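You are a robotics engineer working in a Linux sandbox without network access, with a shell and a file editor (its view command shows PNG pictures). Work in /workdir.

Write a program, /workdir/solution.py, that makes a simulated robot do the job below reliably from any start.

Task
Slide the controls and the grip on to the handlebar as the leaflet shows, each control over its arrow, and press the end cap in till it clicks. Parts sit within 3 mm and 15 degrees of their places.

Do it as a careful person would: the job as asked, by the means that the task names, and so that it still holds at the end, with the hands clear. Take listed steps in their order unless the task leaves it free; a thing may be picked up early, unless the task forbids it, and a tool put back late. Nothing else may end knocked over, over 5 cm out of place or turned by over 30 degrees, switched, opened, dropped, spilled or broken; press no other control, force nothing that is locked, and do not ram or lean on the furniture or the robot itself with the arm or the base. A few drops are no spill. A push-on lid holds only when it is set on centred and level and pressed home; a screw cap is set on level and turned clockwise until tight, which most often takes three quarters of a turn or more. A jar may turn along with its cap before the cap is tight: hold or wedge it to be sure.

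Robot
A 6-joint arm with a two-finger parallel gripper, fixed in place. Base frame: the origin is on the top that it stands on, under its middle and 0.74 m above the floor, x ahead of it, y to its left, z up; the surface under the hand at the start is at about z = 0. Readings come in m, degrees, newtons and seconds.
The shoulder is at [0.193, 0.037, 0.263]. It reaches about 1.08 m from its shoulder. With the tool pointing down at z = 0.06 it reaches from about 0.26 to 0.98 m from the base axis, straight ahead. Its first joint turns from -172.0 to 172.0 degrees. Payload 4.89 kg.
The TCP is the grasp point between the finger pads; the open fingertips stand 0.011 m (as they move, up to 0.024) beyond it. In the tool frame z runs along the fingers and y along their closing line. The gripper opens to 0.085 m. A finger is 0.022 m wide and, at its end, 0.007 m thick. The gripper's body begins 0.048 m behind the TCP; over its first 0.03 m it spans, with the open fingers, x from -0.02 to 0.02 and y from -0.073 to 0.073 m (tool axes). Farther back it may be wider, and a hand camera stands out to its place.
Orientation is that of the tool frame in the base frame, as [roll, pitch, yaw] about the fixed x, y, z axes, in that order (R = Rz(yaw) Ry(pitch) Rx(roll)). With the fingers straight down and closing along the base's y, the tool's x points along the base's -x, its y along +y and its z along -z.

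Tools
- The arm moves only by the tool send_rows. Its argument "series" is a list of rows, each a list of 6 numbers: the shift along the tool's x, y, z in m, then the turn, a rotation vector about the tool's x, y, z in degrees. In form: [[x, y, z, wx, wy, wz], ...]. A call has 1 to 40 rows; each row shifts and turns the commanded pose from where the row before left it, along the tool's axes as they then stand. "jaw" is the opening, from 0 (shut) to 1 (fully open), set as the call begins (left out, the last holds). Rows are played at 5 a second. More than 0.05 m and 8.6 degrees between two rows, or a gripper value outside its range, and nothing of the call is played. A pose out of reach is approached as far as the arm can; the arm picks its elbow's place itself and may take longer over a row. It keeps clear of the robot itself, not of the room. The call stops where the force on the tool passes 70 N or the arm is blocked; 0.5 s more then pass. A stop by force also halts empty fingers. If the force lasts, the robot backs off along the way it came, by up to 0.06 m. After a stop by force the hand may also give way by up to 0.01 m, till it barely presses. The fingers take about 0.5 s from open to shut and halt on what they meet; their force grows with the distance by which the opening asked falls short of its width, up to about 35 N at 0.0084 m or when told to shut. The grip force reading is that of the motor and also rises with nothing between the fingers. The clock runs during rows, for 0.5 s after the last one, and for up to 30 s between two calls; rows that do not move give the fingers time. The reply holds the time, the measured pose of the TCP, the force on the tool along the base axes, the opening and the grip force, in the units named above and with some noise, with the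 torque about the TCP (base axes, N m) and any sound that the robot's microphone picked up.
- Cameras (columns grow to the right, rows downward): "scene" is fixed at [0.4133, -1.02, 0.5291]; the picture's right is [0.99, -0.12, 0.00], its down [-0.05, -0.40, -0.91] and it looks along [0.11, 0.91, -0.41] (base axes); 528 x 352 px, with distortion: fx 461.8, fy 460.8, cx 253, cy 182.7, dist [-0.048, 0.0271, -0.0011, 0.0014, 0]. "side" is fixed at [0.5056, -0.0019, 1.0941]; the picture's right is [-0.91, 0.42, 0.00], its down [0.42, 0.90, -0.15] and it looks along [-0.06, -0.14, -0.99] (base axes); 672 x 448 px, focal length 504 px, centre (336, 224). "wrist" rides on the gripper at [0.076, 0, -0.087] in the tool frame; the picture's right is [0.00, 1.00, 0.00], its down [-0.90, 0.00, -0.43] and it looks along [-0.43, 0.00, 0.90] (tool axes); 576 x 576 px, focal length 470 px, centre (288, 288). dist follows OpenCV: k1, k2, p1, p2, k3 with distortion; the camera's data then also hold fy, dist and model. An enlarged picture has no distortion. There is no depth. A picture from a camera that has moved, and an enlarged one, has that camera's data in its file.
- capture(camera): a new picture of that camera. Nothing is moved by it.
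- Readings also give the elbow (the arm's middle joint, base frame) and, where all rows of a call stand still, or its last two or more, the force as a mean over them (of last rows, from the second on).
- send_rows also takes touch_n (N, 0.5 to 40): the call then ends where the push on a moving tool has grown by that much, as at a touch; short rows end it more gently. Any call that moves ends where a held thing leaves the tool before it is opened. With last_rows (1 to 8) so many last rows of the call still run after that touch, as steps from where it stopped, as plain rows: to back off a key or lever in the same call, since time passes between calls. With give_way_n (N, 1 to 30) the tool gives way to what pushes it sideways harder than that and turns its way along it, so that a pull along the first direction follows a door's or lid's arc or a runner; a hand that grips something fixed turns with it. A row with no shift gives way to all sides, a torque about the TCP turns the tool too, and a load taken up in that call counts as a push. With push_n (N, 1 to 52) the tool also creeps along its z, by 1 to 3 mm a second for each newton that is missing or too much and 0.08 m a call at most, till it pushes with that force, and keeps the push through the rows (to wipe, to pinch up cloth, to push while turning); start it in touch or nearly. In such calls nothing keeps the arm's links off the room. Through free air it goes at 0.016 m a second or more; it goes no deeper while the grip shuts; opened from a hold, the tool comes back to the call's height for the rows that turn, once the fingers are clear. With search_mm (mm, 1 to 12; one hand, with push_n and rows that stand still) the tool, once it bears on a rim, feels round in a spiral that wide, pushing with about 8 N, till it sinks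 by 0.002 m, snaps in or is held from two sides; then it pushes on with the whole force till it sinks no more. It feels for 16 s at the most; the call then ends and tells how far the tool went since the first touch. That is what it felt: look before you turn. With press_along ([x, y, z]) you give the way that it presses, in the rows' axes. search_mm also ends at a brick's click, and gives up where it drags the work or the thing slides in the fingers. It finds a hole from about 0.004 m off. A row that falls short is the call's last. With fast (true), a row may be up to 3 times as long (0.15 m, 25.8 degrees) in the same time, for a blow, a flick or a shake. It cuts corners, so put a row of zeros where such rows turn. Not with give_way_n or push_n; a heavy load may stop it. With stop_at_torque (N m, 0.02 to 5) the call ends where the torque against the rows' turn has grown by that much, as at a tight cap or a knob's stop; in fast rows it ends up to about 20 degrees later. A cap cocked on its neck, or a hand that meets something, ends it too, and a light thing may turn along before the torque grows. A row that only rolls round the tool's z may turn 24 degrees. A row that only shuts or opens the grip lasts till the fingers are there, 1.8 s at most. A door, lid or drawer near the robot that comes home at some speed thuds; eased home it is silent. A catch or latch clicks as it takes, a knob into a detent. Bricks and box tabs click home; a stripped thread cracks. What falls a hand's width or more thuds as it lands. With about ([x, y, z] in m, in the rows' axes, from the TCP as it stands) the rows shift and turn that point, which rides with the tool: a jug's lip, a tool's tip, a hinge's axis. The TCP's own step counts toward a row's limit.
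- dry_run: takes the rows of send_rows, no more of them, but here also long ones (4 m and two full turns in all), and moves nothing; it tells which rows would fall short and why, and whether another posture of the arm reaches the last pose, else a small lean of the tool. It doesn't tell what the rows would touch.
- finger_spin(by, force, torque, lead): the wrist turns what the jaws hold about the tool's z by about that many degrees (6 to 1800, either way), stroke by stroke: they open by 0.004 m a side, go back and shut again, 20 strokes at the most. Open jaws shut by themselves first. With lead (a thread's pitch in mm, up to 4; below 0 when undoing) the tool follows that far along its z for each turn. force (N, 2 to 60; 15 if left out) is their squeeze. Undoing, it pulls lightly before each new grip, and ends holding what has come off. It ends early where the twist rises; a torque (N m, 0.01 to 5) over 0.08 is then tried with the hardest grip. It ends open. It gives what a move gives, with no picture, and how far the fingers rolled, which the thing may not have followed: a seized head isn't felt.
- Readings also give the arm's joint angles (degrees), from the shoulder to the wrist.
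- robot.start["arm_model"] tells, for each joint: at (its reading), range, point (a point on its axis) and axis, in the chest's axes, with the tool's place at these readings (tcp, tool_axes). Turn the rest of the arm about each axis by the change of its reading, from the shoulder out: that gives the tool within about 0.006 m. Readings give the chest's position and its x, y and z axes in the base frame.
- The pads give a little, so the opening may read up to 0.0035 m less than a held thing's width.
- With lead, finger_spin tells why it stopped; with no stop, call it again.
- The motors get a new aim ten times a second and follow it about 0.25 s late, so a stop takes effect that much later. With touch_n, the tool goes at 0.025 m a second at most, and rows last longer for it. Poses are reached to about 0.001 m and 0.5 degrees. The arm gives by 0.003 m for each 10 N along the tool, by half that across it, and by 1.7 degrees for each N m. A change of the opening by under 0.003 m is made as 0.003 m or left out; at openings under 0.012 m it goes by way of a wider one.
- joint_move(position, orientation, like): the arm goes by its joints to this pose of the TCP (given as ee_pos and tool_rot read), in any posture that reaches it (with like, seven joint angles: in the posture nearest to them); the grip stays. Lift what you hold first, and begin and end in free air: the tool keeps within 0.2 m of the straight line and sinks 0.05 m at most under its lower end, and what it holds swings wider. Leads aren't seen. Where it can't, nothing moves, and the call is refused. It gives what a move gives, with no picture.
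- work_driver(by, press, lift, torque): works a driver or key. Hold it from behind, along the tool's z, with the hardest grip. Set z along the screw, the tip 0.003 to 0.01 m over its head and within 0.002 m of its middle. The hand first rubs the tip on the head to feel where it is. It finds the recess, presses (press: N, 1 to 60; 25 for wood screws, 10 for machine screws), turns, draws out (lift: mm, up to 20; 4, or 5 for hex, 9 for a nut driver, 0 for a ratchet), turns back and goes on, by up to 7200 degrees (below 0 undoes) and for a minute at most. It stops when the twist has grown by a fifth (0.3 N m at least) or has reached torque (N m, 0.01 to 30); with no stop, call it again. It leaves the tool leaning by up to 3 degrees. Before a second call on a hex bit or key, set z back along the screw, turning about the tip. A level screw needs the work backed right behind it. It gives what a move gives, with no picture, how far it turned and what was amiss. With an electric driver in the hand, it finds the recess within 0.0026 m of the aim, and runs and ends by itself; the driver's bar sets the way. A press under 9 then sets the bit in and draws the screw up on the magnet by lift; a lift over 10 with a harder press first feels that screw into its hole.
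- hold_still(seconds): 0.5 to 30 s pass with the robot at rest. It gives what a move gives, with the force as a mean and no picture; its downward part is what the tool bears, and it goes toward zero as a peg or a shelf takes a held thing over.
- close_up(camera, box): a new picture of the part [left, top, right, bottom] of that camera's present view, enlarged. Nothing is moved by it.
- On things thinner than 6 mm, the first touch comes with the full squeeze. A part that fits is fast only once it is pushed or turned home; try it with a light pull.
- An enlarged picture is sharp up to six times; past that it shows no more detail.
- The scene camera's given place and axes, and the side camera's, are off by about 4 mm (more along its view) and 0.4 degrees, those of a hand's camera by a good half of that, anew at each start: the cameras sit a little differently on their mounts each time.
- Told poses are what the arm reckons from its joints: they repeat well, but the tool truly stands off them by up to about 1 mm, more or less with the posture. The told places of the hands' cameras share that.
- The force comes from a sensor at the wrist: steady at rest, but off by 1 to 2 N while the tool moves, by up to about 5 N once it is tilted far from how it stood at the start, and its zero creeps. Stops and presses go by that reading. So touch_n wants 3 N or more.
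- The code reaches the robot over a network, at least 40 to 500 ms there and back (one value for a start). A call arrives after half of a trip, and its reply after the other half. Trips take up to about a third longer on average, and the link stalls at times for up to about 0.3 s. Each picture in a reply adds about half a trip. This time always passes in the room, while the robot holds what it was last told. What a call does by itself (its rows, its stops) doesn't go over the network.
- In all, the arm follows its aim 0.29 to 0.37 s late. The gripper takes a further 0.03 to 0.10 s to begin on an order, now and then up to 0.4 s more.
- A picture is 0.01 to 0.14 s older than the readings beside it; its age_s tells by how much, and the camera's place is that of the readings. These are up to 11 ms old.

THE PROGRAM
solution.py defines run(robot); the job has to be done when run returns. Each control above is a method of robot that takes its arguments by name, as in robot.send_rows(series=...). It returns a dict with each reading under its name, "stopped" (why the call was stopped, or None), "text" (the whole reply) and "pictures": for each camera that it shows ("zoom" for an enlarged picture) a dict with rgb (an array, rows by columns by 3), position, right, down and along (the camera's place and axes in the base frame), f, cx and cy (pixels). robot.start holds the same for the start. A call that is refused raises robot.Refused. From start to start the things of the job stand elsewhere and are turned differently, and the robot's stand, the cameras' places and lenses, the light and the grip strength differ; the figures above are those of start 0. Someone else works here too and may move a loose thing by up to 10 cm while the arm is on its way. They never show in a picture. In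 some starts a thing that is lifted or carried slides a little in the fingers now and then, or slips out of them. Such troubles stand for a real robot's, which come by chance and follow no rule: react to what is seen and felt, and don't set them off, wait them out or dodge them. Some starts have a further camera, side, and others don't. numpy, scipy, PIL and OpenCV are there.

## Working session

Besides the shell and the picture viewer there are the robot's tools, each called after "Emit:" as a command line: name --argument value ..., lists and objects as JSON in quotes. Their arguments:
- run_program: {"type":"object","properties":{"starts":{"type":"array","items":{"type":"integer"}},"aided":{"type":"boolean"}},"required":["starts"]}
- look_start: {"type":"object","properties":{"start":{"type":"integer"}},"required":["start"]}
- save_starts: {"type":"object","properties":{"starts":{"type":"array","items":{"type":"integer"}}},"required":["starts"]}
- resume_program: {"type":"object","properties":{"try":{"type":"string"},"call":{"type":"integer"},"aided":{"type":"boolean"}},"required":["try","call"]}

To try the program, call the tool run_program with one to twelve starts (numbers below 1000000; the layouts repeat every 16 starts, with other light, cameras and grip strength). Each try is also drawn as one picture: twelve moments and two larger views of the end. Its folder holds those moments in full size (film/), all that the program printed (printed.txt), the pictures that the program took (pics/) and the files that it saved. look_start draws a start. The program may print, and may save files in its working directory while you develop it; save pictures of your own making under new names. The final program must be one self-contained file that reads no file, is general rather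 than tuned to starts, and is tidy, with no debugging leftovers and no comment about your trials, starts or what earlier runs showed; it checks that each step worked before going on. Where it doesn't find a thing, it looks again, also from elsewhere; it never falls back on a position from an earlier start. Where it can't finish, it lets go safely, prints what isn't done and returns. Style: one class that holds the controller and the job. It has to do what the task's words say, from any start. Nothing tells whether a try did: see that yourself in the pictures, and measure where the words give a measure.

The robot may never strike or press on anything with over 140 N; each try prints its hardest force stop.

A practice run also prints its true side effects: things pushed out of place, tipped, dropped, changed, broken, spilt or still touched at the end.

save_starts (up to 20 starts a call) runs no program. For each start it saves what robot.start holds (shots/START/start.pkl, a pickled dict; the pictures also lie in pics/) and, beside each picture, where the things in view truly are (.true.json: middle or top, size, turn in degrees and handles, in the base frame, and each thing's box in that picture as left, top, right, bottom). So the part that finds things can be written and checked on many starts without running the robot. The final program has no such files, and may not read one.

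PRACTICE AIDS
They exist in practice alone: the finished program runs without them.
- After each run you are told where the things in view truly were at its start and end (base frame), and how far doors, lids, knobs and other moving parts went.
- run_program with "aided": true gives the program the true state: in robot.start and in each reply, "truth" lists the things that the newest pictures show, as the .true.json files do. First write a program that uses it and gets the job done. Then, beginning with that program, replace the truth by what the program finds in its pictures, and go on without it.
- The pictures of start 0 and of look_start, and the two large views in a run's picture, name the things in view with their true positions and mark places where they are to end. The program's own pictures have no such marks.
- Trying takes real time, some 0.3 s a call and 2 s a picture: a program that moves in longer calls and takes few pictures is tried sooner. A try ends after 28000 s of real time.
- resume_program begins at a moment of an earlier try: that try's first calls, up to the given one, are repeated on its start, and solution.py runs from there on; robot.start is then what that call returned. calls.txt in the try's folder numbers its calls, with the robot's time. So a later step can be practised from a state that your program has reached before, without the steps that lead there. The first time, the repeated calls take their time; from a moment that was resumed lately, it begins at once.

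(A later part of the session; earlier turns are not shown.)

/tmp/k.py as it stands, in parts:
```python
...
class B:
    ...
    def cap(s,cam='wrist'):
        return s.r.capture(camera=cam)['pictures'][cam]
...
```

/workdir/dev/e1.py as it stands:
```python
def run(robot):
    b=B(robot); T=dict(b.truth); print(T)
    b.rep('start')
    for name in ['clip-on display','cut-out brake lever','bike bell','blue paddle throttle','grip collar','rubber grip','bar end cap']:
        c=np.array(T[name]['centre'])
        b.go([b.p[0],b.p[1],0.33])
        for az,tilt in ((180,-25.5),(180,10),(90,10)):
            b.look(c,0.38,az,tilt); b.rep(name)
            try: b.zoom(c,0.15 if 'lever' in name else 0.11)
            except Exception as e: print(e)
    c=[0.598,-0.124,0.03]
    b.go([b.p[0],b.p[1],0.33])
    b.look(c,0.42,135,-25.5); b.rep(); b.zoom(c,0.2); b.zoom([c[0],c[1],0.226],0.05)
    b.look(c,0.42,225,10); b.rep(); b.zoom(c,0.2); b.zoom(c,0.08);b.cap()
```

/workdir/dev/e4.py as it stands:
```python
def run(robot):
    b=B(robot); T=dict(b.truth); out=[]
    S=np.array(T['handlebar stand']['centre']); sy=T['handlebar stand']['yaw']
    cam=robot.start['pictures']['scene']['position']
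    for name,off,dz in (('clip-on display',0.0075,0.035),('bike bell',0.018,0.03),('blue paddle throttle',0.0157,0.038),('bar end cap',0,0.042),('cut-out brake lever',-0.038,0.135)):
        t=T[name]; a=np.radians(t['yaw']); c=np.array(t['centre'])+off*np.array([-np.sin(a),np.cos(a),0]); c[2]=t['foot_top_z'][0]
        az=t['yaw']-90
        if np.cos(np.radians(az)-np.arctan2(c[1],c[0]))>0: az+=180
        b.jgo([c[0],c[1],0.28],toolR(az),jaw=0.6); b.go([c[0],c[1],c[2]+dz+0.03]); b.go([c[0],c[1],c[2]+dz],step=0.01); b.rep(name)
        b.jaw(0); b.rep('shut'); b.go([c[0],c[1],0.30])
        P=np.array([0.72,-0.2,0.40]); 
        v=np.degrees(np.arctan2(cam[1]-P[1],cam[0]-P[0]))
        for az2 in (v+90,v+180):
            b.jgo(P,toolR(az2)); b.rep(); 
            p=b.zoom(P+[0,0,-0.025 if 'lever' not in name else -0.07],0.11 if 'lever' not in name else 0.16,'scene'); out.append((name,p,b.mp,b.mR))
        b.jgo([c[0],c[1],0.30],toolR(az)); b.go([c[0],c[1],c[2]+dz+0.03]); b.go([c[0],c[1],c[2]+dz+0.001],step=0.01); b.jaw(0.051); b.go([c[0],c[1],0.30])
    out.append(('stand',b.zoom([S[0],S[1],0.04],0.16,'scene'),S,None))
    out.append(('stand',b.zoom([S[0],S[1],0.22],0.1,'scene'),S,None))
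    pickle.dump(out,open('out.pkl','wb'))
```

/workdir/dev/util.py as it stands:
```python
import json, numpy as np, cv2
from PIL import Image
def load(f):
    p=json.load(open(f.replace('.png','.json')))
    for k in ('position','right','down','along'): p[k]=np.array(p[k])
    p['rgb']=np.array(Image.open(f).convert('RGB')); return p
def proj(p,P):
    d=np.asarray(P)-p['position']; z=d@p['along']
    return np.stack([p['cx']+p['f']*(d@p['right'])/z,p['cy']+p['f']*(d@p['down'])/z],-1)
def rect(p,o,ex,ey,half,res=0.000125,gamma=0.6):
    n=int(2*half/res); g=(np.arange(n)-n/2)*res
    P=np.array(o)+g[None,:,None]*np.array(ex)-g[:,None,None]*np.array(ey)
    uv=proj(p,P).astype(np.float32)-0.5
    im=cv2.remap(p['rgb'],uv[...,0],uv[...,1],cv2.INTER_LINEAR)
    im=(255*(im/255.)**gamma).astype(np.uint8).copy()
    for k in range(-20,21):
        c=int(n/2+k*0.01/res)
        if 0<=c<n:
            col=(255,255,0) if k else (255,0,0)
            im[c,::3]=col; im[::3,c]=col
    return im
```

View /workdir/pics/a.png

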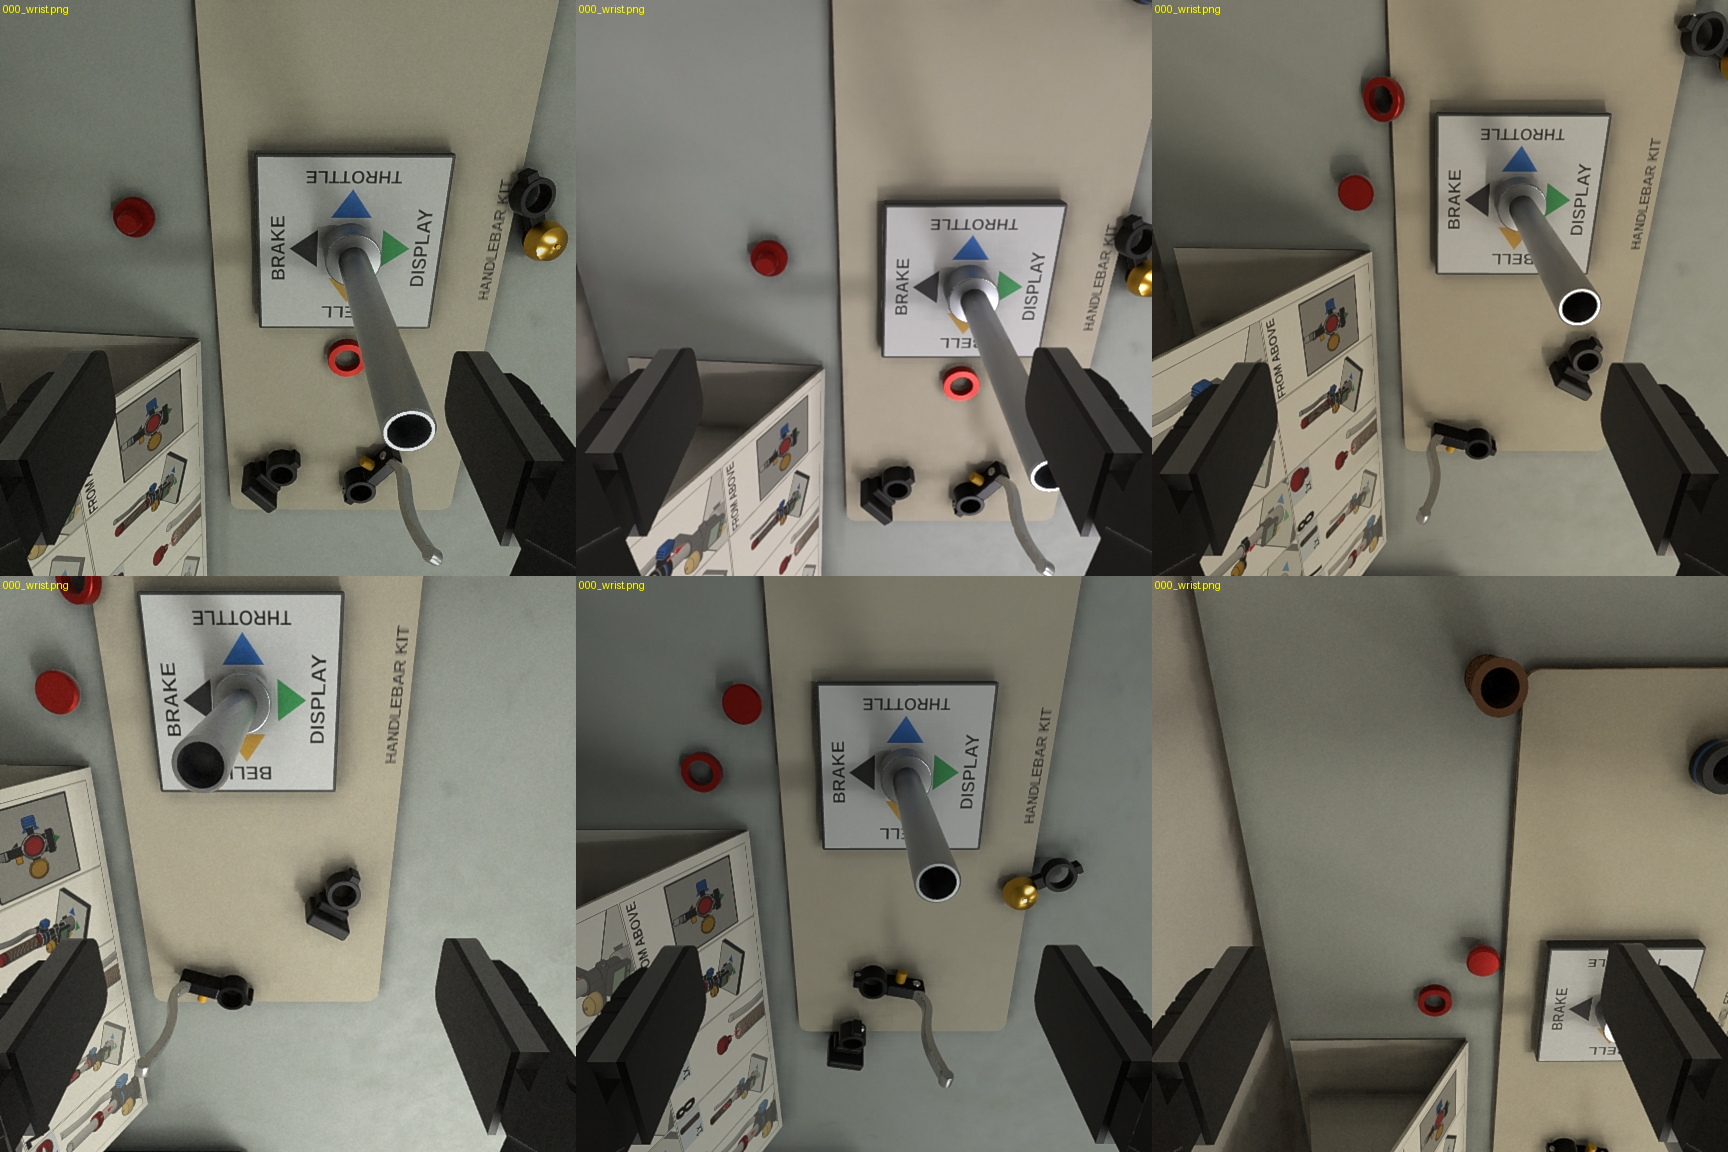

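```bash
mkdir -p /workdir/src; cd /workdir; cat > src/a_geom.py <<'E'
"""Fit the handlebar kit: display, bell, brake lever, throttle, collar, grip and end cap.

Poses are 4x4 matrices in metres; shapes are written in millimetres.  A part's frame has its
origin in the middle of its bore's lower end, z along the bore and x towards its body.  The
stand's frame lies on the table under the bar, with x along the THROTTLE arrow.
"""
import itertools
from types import SimpleNamespace

import cv2
import numpy as np
from numpy.linalg import inv, norm
from scipy.spatial import ConvexHull, cKDTree
from scipy.spatial.transform import Rotation

MM = 0.001
UP = np.array([0.0, 0.0, 1.0])


# ------------------------------------------------------------------------------------ poses

def frame(origin=(0, 0, 0), axes=np.eye(3)):
    pose = np.eye(4)
    pose[:3, :3], pose[:3, 3] = axes, origin
    return pose


def turn(x=0.0, y=0.0, z=0.0):
    """The pose turned by this rotation vector, in degrees."""
    return frame(axes=cv2.Rodrigues(np.radians([x, y, z], dtype=float))[0])


def twist(step):
    """The pose of a shift (m) and a rotation vector (degrees), as in a row."""
    return frame(step[:3]) @ turn(*step[3:6])


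def step_between(start, end):
    """The shift and the rotation vector from one pose to another, in the first one's axes."""
    change = inv(start) @ end
    return np.r_[change[:3, 3], Rotation.from_matrix(change[:3, :3]).as_rotvec(degrees=True)]


def apply(pose, points):
    return np.asarray(points) @ pose[:3, :3].T + pose[:3, 3]


def raised(pose, height):
    return frame(height * UP) @ pose


def heading(vector):
    return np.degrees(np.arctan2(vector[1], vector[0]))


def angle(a, b):
    return np.degrees(np.arccos(np.clip(np.dot(a, b) / (norm(a) * norm(b)), -1, 1)))


def swing(a, b):
    """The shortest turn that takes direction a to direction b."""
    axis = np.cross(a, b)
    return turn(*angle(a, b) * (axis / norm(axis) if norm(axis) > 1e-9 else np.array([0, 1, 0])))


def hand_axes(azimuth, lean):
    """A hand with its camera towards the azimuth and its body leaning away from that side."""
    return turn(z=azimuth) @ turn(x=180) @ turn(y=lean)


# ----------------------------------------------------------------------------------- shapes

PLAIN, BLACK, YELLOW, BROWN, RED, BLUE, GREEN, GREY = range(8)


def block(x, y, z, colour, bevel=0.0):
    """A box with rounded edges, as a list of one convex piece."""
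    ball = np.array([d for d in itertools.product((-1, 0, 1), repeat=3) if any(d)], float)
    ball *= bevel / norm(ball, axis=1, keepdims=True)
    core = itertools.product(*[(low + bevel, high - bevel) for low, high in (x, y, z)])
    return [(np.concatenate([corner + ball for corner in core]), colour)]


def circle(radius, z, count=32):
    around = np.linspace(0, 2 * np.pi, count + 1)
    return np.c_[radius * np.cos(around), radius * np.sin(around), np.full(count + 1, z)]


def lathe(profile, colour, place=np.eye(4)):
    """A convex body of revolution from (radius, height) pairs."""
    return [(apply(place, np.concatenate([circle(r, z) for r, z in profile])), colour)]


def tube(inner, outer, height, colour):
    rims = np.array([circle(r, z) for r in (inner, outer) for z in (0, height)])
    return [(rims[:, k:k + 2].reshape(-1, 3), colour) for k in range(rims.shape[1] - 1)]


def strip(path, half_x, half_y, colour):
    """A bent bar along (x, z) points."""
    cuts = [[(x + a, b, z) for a in (-half_x, half_x) for b in (-half_y, half_y)] for x, z in path]
    return [(np.array(low + high, float), colour) for low, high in zip(cuts, cuts[1:])]


def solid(*groups, spacing=2.5):
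    """Join convex pieces into a shape with corners for drawing and skin points for touching."""
    corners, colours, skin = [], [], []
    for points, colour in itertools.chain(*groups):
        points = np.unique(np.round(points, 3), axis=0)
        hull = ConvexHull(points)
        corners.append(points[hull.vertices] * MM)
        colours.append(colour)
        for a, b, c in points[hull.simplices]:
            n = int(max(norm(b - a), norm(c - a), norm(c - b)) / spacing) + 1
            i, j = np.triu_indices(n + 1)
            skin.append(a + np.outer(i / n, b - a) + np.outer(1 - j / n, c - a))
    skin = np.concatenate(skin)
    skin = skin[np.unique(np.round(skin / spacing), axis=0, return_index=True)[1]] * MM
    ends = np.cumsum([0] + [len(c) for c in corners])
    return SimpleNamespace(
        corners=np.concatenate(corners), spans=list(zip(ends, ends[1:])), colours=colours,
        centres=np.array([c.mean(0) for c in corners]), skin=skin,
        middle=(skin.min(0) + skin.max(0)) / 2, radius=norm(np.ptp(skin, axis=0)) / 2)


def clamp(height):
    """The clamp ring that three of the controls share, with its screw lug."""
    return tube(11.4, 15.3, height, BLACK) + block((-21, -14), (-4.8, 4.8), (1, height - 1), BLACK, 1)


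def arrow(azimuth, colour):
    flat = [(x, y, z) for x, y in ((23, -13), (23, 13), (42.5, 0)) for z in (21, 21.1)]
    return [(apply(turn(z=azimuth), flat), colour)]


SHAPES = {
    "display": solid(clamp(19), block((14, 24), (-15.5, 15.5), (0, 20), BLACK, 1.5),
                     block((23.5, 36.3), (-21, 21), (0, 34), BLACK, 2.5)),
    "bell": solid(clamp(14), block((14, 32), (-6.5, 6.5), (0, 9), BLACK, 1.5),
                  lathe([(11, 0), (11, 9)], BLACK, frame((40, 0, 0))),
                  lathe([(17, 9), (17, 12.5), (14.3, 20), (4, 23.5)], YELLOW, frame((40, 0, 0)))),
    "lever": solid(clamp(20), block((14, 56), (-7.5, 7.5), (0, 20), BLACK, 1.5),
                   lathe([(5, 7), (5, 19.5)], YELLOW, frame((28, 0, 10)) @ turn(x=-90)),
                   strip([(50, 20), (57.5, 40), (52.5, 85), (60, 110), (65, 129)], 5, 6, GREY)),
    "throttle": solid(tube(11.4, 19.3, 22, BLACK), block((18, 32), (-5.5, 5.5), (0, 20), BLACK, 1.5),
                      block((31.5, 50.5), (-10.8, 10.8), (0, 20), BLUE, 2.5)),
    "collar": solid(tube(11.4, 17.5, 10, RED)),
    "grip": solid(tube(11.3, 16, 90, BROWN)),
    "cap": solid(lathe([(7.5, 0), (8, 14)], RED), lathe([(16, 14), (16, 22.5), (14.5, 24)], RED)),
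}
BAR = lathe([(21, 21), (21, 49)], GREY) + lathe([(11.1, 49), (11.1, 226)], GREY)
STAND = solid(BAR, arrow(0, BLUE), arrow(90, BLACK), arrow(180, YELLOW), arrow(270, GREEN),
              *[[(apply(turn(z=a), block((70, 73), (-73, 73), (9, 21), BLACK)[0][0]), BLACK)]
                for a in (0, 90, 180, 270)], spacing=3)
BORE = solid(lathe([(9, 225.9), (9, 226)], BLACK))
E
cat > src/b_vision.py <<'E'


# ----------------------------------------------------------------------------------- vision

def make_view(picture, white=None, distance=0.5):
    """Sort a picture's pixels by colour.  distance is roughly how far off the things are."""
    rgb = cv2.GaussianBlur(picture["rgb"].astype(np.float32), (0, 0), 0.7)
    if white is None:
        white = np.percentile(rgb.reshape(-1, 3), 80, axis=0)
    rgb *= (np.mean(white) / white).astype(np.float32)
    hue, saturation, value = cv2.split(cv2.cvtColor(rgb, cv2.COLOR_RGB2HSV))
    small = cv2.resize(value, None, fx=1 / 8, fy=1 / 8, interpolation=cv2.INTER_AREA)
    span = int(0.05 * picture["f"] / distance / 8) | 1
    light = cv2.blur(cv2.morphologyEx(small, cv2.MORPH_CLOSE, np.ones((span, span))), (span, span))
    light = cv2.resize(np.maximum(light, 0.55 * np.percentile(small, 85)), value.shape[::-1])
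    vivid = (saturation > 0.36) & (saturation * value > 0.1 * light)
    labels = np.select(
        [vivid & ((hue < 13) | (hue > 335)), vivid & (hue < 33), vivid & (hue < 65) & (saturation > 0.45),
         vivid & (hue > 95) & (hue < 175), vivid & (hue > 190) & (hue < 250), value < 0.42 * light],
        [RED, BROWN, YELLOW, GREEN, BLUE, BLACK], PLAIN).astype(np.uint8)
    red, green, blue = cv2.split(rgb)
    warm = (red - blue) / (red + blue + 0.1 * light)
    ruddy = (red - green) / (red + green + 0.1 * light)
    signals = {BLACK: -np.minimum(value / light, 0.8) / 0.5, YELLOW: warm / 0.45, BROWN: warm / 0.3,
               BLUE: -warm / 0.45, RED: ruddy / 0.5, GREEN: -ruddy / 0.3}
    axes = np.c_[picture["right"], picture["down"], picture["along"]]
    return SimpleNamespace(
        pose=frame(picture["position"], axes), f=picture["f"], rgb=rgb, labels=labels, signals=signals,
        centre=np.array([picture["cx"], picture["cy"]]) - 0.5, hidden=np.zeros_like(labels))


def project(view, points):
    """Pixels and depths of points of the base frame."""
    local = (np.asarray(points) - view.pose[:3, 3]) @ view.pose[:3, :3]
    depth = np.maximum(local[..., 2], 0.005)
    return view.centre + view.f * local[..., :2] / depth[..., None], depth


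def on_level(view, pixel, height):
    """The point at this height that the pixel shows."""
    ray = view.pose[:3, :3] @ np.r_[(pixel - view.centre) / view.f, 1]
    return view.pose[:3, 3] + ray * (height - view.pose[2, 3]) / min(ray[2], -0.05)


def sample(image, pixels, outside=0):
    grid = np.asarray(pixels, np.float32).reshape(len(pixels), -1, 2)
    blend = cv2.INTER_NEAREST if image.dtype == np.uint8 else cv2.INTER_LINEAR
    return cv2.remap(image, grid, None, blend, borderValue=outside).reshape(np.shape(pixels)[:-1])


def draw(shape, pose, view, size=None, corner=(0, 0)):
    """The shape's colours as the view would show them, and each piece's outline as corner numbers."""
    canvas = np.zeros(size or view.labels.shape, np.uint8)
    pixels = (project(view, apply(pose, shape.corners))[0] - corner).astype(np.float32)
    fine = np.round(pixels * 16).astype(np.int32)
    outlines = {}
    for k in np.argsort(-project(view, apply(pose, shape.centres))[1]):
        first, last = shape.spans[k]
        outlines[k] = first + cv2.convexHull(pixels[first:last], returnPoints=False)[:, 0]
        cv2.fillConvexPoly(canvas, fine[outlines[k]], shape.colours[k], shift=4)
    return canvas, outlines


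def grown(mask, pixels):
    width = 2 * max(1, int(round(pixels))) + 1
    return cv2.dilate((mask > 0).astype(np.uint8), np.ones((width, width), np.uint8))


def edge_matches(shape, pose, view, reach):
    """Points of the shape's outline, their normals and the picture's edges within reach of them."""
    canvas, outlines = draw(shape, pose, view)
    pixels, depth = project(view, apply(pose, shape.corners))
    scale = view.f / np.median(depth)
    a = np.concatenate(list(outlines.values()))
    b = np.concatenate([np.roll(o, -1) for o in outlines.values()])
    colours = np.concatenate([np.full(len(o), shape.colours[k]) for k, o in outlines.items()])
    along = pixels[b] - pixels[a]
    length = norm(along, axis=1) + 1e-9
    marks = np.r_[0, np.cumsum(length)]
    spots = np.arange(0.5, marks[-1], max(2.0, 1.2 * MM * scale))
    side = np.searchsorted(marks, spots) - 1
    share = ((spots - marks[side]) / length[side])[:, None]
    points = shape.corners[a[side]] * (1 - share) + shape.corners[b[side]] * share
    normals = along[side][:, ::-1] * [1, -1] / length[side, None]
    at = project(view, apply(pose, points))[0]
    colours = colours[side]
    keep = (sample(canvas, at + 2.2 * normals, 1) == 0) & (sample(canvas, at - normals) == colours)
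    keep &= (sample(view.hidden, at, 1) == 0) & (colours != GREY)
    points, normals, at, colours = points[keep], normals[keep], at[keep], colours[keep]
    found, strength = at.copy(), np.zeros(len(at))
    pitch = max(1.0, reach * scale / 30)
    half = int(np.ceil(max(reach * scale / pitch, 2))) + 3
    offsets = np.arange(-half, half + 1) * pitch
    for colour in set(colours):
        rows = np.flatnonzero(colours == colour)
        lines = at[rows, None] + offsets[:, None] * normals[rows, None]
        profile = sample(view.signals[colour], lines, np.nan)
        drop = np.nan_to_num(profile[:, :-4] + profile[:, 1:-3] - profile[:, 3:-1] - profile[:, 4:]) / 2
        drop *= sample(view.hidden, lines[:, 2:-2], 1) == 0
        nearness = 1 - 0.5 * (offsets[2:-2] / offsets[-1]) ** 2
        peak = 1 + np.argmax((drop * nearness)[:, 1:-1], axis=1)
        before, top, after = (drop[np.arange(len(rows)), peak + k] for k in (-1, 0, 1))
        between = np.clip((after - before) / np.maximum(4 * top - 2 * before - 2 * after, 1e-6), -1, 1)
        found[rows] += (offsets[peak + 2] + between * pitch)[:, None] * normals[rows]
        strength[rows] = np.clip((top - 0.12) / 0.3, 0, 1)
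    return SimpleNamespace(points=points, normals=normals, found=found, strength=strength, scale=scale)


def refine(shape, pose, views, play, reaches=(6, 4, 2.5, 1.5, 1, 0.7), lens=False):
    """Fit the shape's outline to the views' edges.

    play is how far the pose may be off (mm and degrees, along its own axes) and reaches how far
    each round looks (mm).  With lens, the camera's error on its mount is fitted too.  Gives the
    pose, the share of the outline that lies on an edge, and the camera's error.
    """
    play = np.r_[play, [2, 2, 2, 0.3, 0.3, 0.3] * lens] * np.tile([MM] * 3 + [1] * 3, 1 + lens)
    guess = np.zeros(len(play))

    def state(x):
        fix = twist(x[6:] * play[6:]) if lens else np.eye(4)
        return pose @ twist(x[:6] * play[:6]), fix

    def gaps(x):
        placed, fix = state(x)
        return np.concatenate([
            np.sum(m.normals * (project(v, apply(v.pose @ inv(v.pose @ fix) @ placed, m.points))[0]
                                - m.found), axis=1) / m.scale for v, m in zip(views, matches)])

    for reach in np.array(reaches) * MM:
        placed, fix = state(guess)
        matches = [edge_matches(shape, v.pose @ inv(v.pose @ fix) @ placed, v, reach) for v in views]
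        strength = np.concatenate([m.strength for m in matches])
        if strength.sum() < 12:
            return pose, 0.0, np.eye(4)
        for _ in range(3):
            gap = gaps(guess)
            slope = np.array([gaps(guess + d) - gap for d in 0.01 * np.eye(len(play))]).T / 0.01
            weight = strength / (1 + (gap / (0.35 * reach)) ** 2) / (0.6 * reach) ** 2
            guess -= np.linalg.solve(slope.T * weight @ slope + np.eye(len(play)), slope.T * weight @ gap + guess)
    near = np.maximum(0.5 * MM, np.concatenate([np.full(len(m.points), 1 / m.scale) for m in matches]))
    placed, fix = state(guess)
    return placed, float(np.mean((strength > 0.2) & (np.abs(gaps(guess)) < near))), fix
E
cat > dev/vis.py <<'E'
import sys,json,glob,pickle,time; sys.path.insert(0,'/workdir/dev')
from util import load
from PIL import Image
for f in sorted(glob.glob('/workdir/src/[a-y]_*.py')): exec(compile(open(f).read(),f,'exec'))
PAL=np.array([[200,200,200],[0,0,0],[255,220,0],[140,80,30],[255,0,0],[0,80,255],[0,200,0],[120,120,120]],np.uint8)
NAMES={'display':'clip-on display','bell':'bike bell','lever':'cut-out brake lever','throttle':'blue paddle throttle','collar':'grip collar','grip':'rubber grip','cap':'bar end cap'}
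OFF={'display':7.5,'bell':18,'lever':24.5,'throttle':15.7}
def true_pose(n,t):
    a=np.radians(t['yaw']); c=np.array(t['centre'][:2])+OFF.get(n,0)*MM*np.array([-np.sin(a),np.cos(a)])
    return frame([*c,t['foot_top_z'][0]])@turn(z=t['yaw']-90)
def overlay(shape,pose,v,reach=1.5e-3):
    im=(255*np.clip(v.rgb/ max(1,np.percentile(v.rgb,97))*0.9,0,1)**0.6).astype(np.uint8).copy()
    im[v.hidden>0]=im[v.hidden>0]//2+np.array([60,0,60],np.uint8)
    m=edge_matches(shape,pose,v,reach)
    if len(m.points):
      at=project(v,apply(pose,m.points))[0]
      for p,q,s in zip(at,m.found,m.strength):
        if s>0.2: cv2.line(im,tuple(np.round(p*16).astype(int).tolist()),tuple(np.round((p+(q-p)*5)*16).astype(int).tolist()),(255,255,0),1,cv2.LINE_AA,4)
        cv2.circle(im,tuple(np.round(p*16).astype(int).tolist()),20,(0,255,0) if s>0.2 else (255,0,255),-1,cv2.LINE_AA,4)
    return im
def sheet(ims,cols,size,out='/workdir/pics/a.png'):
    ims=[cv2.resize(i,(size,size),interpolation=cv2.INTER_AREA) for i in ims]
    ims+=[np.zeros_like(ims[0])]*(-len(ims)%cols)
    Image.fromarray(np.vstack([np.hstack(ims[k:k+cols]) for k in range(0,len(ims),cols)])).save(out)
def show(T): return f"{np.round(T[:3,3]*1000,1)} yaw {heading(T[:3,0]):.1f} up {np.round(np.degrees(np.arcsin(T[2,:2])),1)} tilt {angle(T[:3,2],UP):.1f}"
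E
cat > dev/t7.py <<'E'
exec(open('/workdir/dev/vis.py').read())
truth=eval(open('runs/003_start6/printed.txt').readline())
fs=sorted(glob.glob('runs/003_start6/pics/*_zoom.png')); ims=[];lab=[]
W=np.array([159,160,152.])
vs=[make_view(load(f),W,0.3) for f in fs[21:]]
T=frame([0.598,-0.124,0])@turn(z=-45)
t=time.time(); T,s,fix=refine(STAND,T,[vs[0],vs[2],vs[3]],[5,5,0.2,.1,.1,5],lens=True); print(show(T),s,step_between(np.eye(4),fix),time.time()-t)
for v in vs: v.pose=v.pose@fix
st=[overlay(STAND,T,v) for v in vs]
B,s,_=refine(BORE,T,[vs[1]],[5,5,.01,.01,.01,.01]); print(show(B),s); st[1]=overlay(BORE,B,vs[1])
for k,n in enumerate(NAMES):
    vs=[make_view(load(f),W,0.3) for f in fs[3*k:3*k+3]]
    for v in vs: v.pose=v.pose@fix
    T0=true_pose(n,truth[NAMES[n]])
    t=time.time(); T,s,_=refine(SHAPES[n],T0,vs,[10,10,10,20,20,20]); print(n,show(T0),'|',show(T),round(s,2),round(time.time()-t,2))
    ims+=[overlay(SHAPES[n],T,v) for v in vs]; lab+=[PAL[v.labels] for v in vs]
sheet(ims[:12],3,576); sheet(ims[12:]+st,4,480,'pics/b.png'); sheet(lab,6,200,'pics/c.png')
E
time python3 dev/t7.py
```

```text
[ 597.6 -121.5    0. ] yaw -44.5 up [ 0.  -0.2] tilt 0.2 0.41962229387379085 [-2.46139796e-04 -3.91265937e-04  1.77355587e-03  1.08075067e-01
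  8.80468784e-02 -3.81389244e-01] 0.0760037899017334
[ 596.4 -123.     0. ] yaw -44.5 up [ 0.  -0.2] tilt 0.2 1.0
display [489.8 -51.8   9. ] yaw -56.0 up [0. 0.] tilt 0.0 | [490.  -50.3   9.2] yaw -55.6 up [2.  1.8] tilt 2.6 0.56 0.04
bell [ 575.1 -306.     9. ] yaw 87.0 up [0. 0.] tilt 0.0 | [ 575.1 -306.     9. ] yaw 87.0 up [0. 0.] tilt 0.0 0.0 0.0
lever [377.9  32.3   9. ] yaw -52.0 up [0. 0.] tilt 0.0 | [377.9  32.3   9. ] yaw -52.0 up [0. 0.] tilt 0.0 0.0 0.0
throttle [ 770.9 -333.3    9. ] yaw -86.0 up [0. 0.] tilt 0.0 | [ 771.  -332.7    8.9] yaw -85.6 up [0.3 2.8] tilt 2.8 0.48 0.04
collar [730. -53.   0.] yaw -2.0 up [0. 0.] tilt 0.0 | [ 7.297e+02 -5.210e+01  5.000e-01] yaw 10.7 up [-2.5 -2.3] tilt 3.4 0.6 0.03
grip [ 708. -262.    9.] yaw 78.0 up [0. 0.] tilt 0.0 | [ 706.6 -261.8   10.5] yaw 76.0 up [-0.5  0.1] tilt 0.5 0.86 0.04
cap [ 804. -129.    0.] yaw -150.0 up [0. 0.] tilt 0.0 | [ 8.031e+02 -1.289e+02 -3.000e-01] yaw -135.0 up [1.9 3.7] tilt 4.1 0.62 0.02
real	0m5.598s
user	0m5.335s
sys	0m0.286s
```

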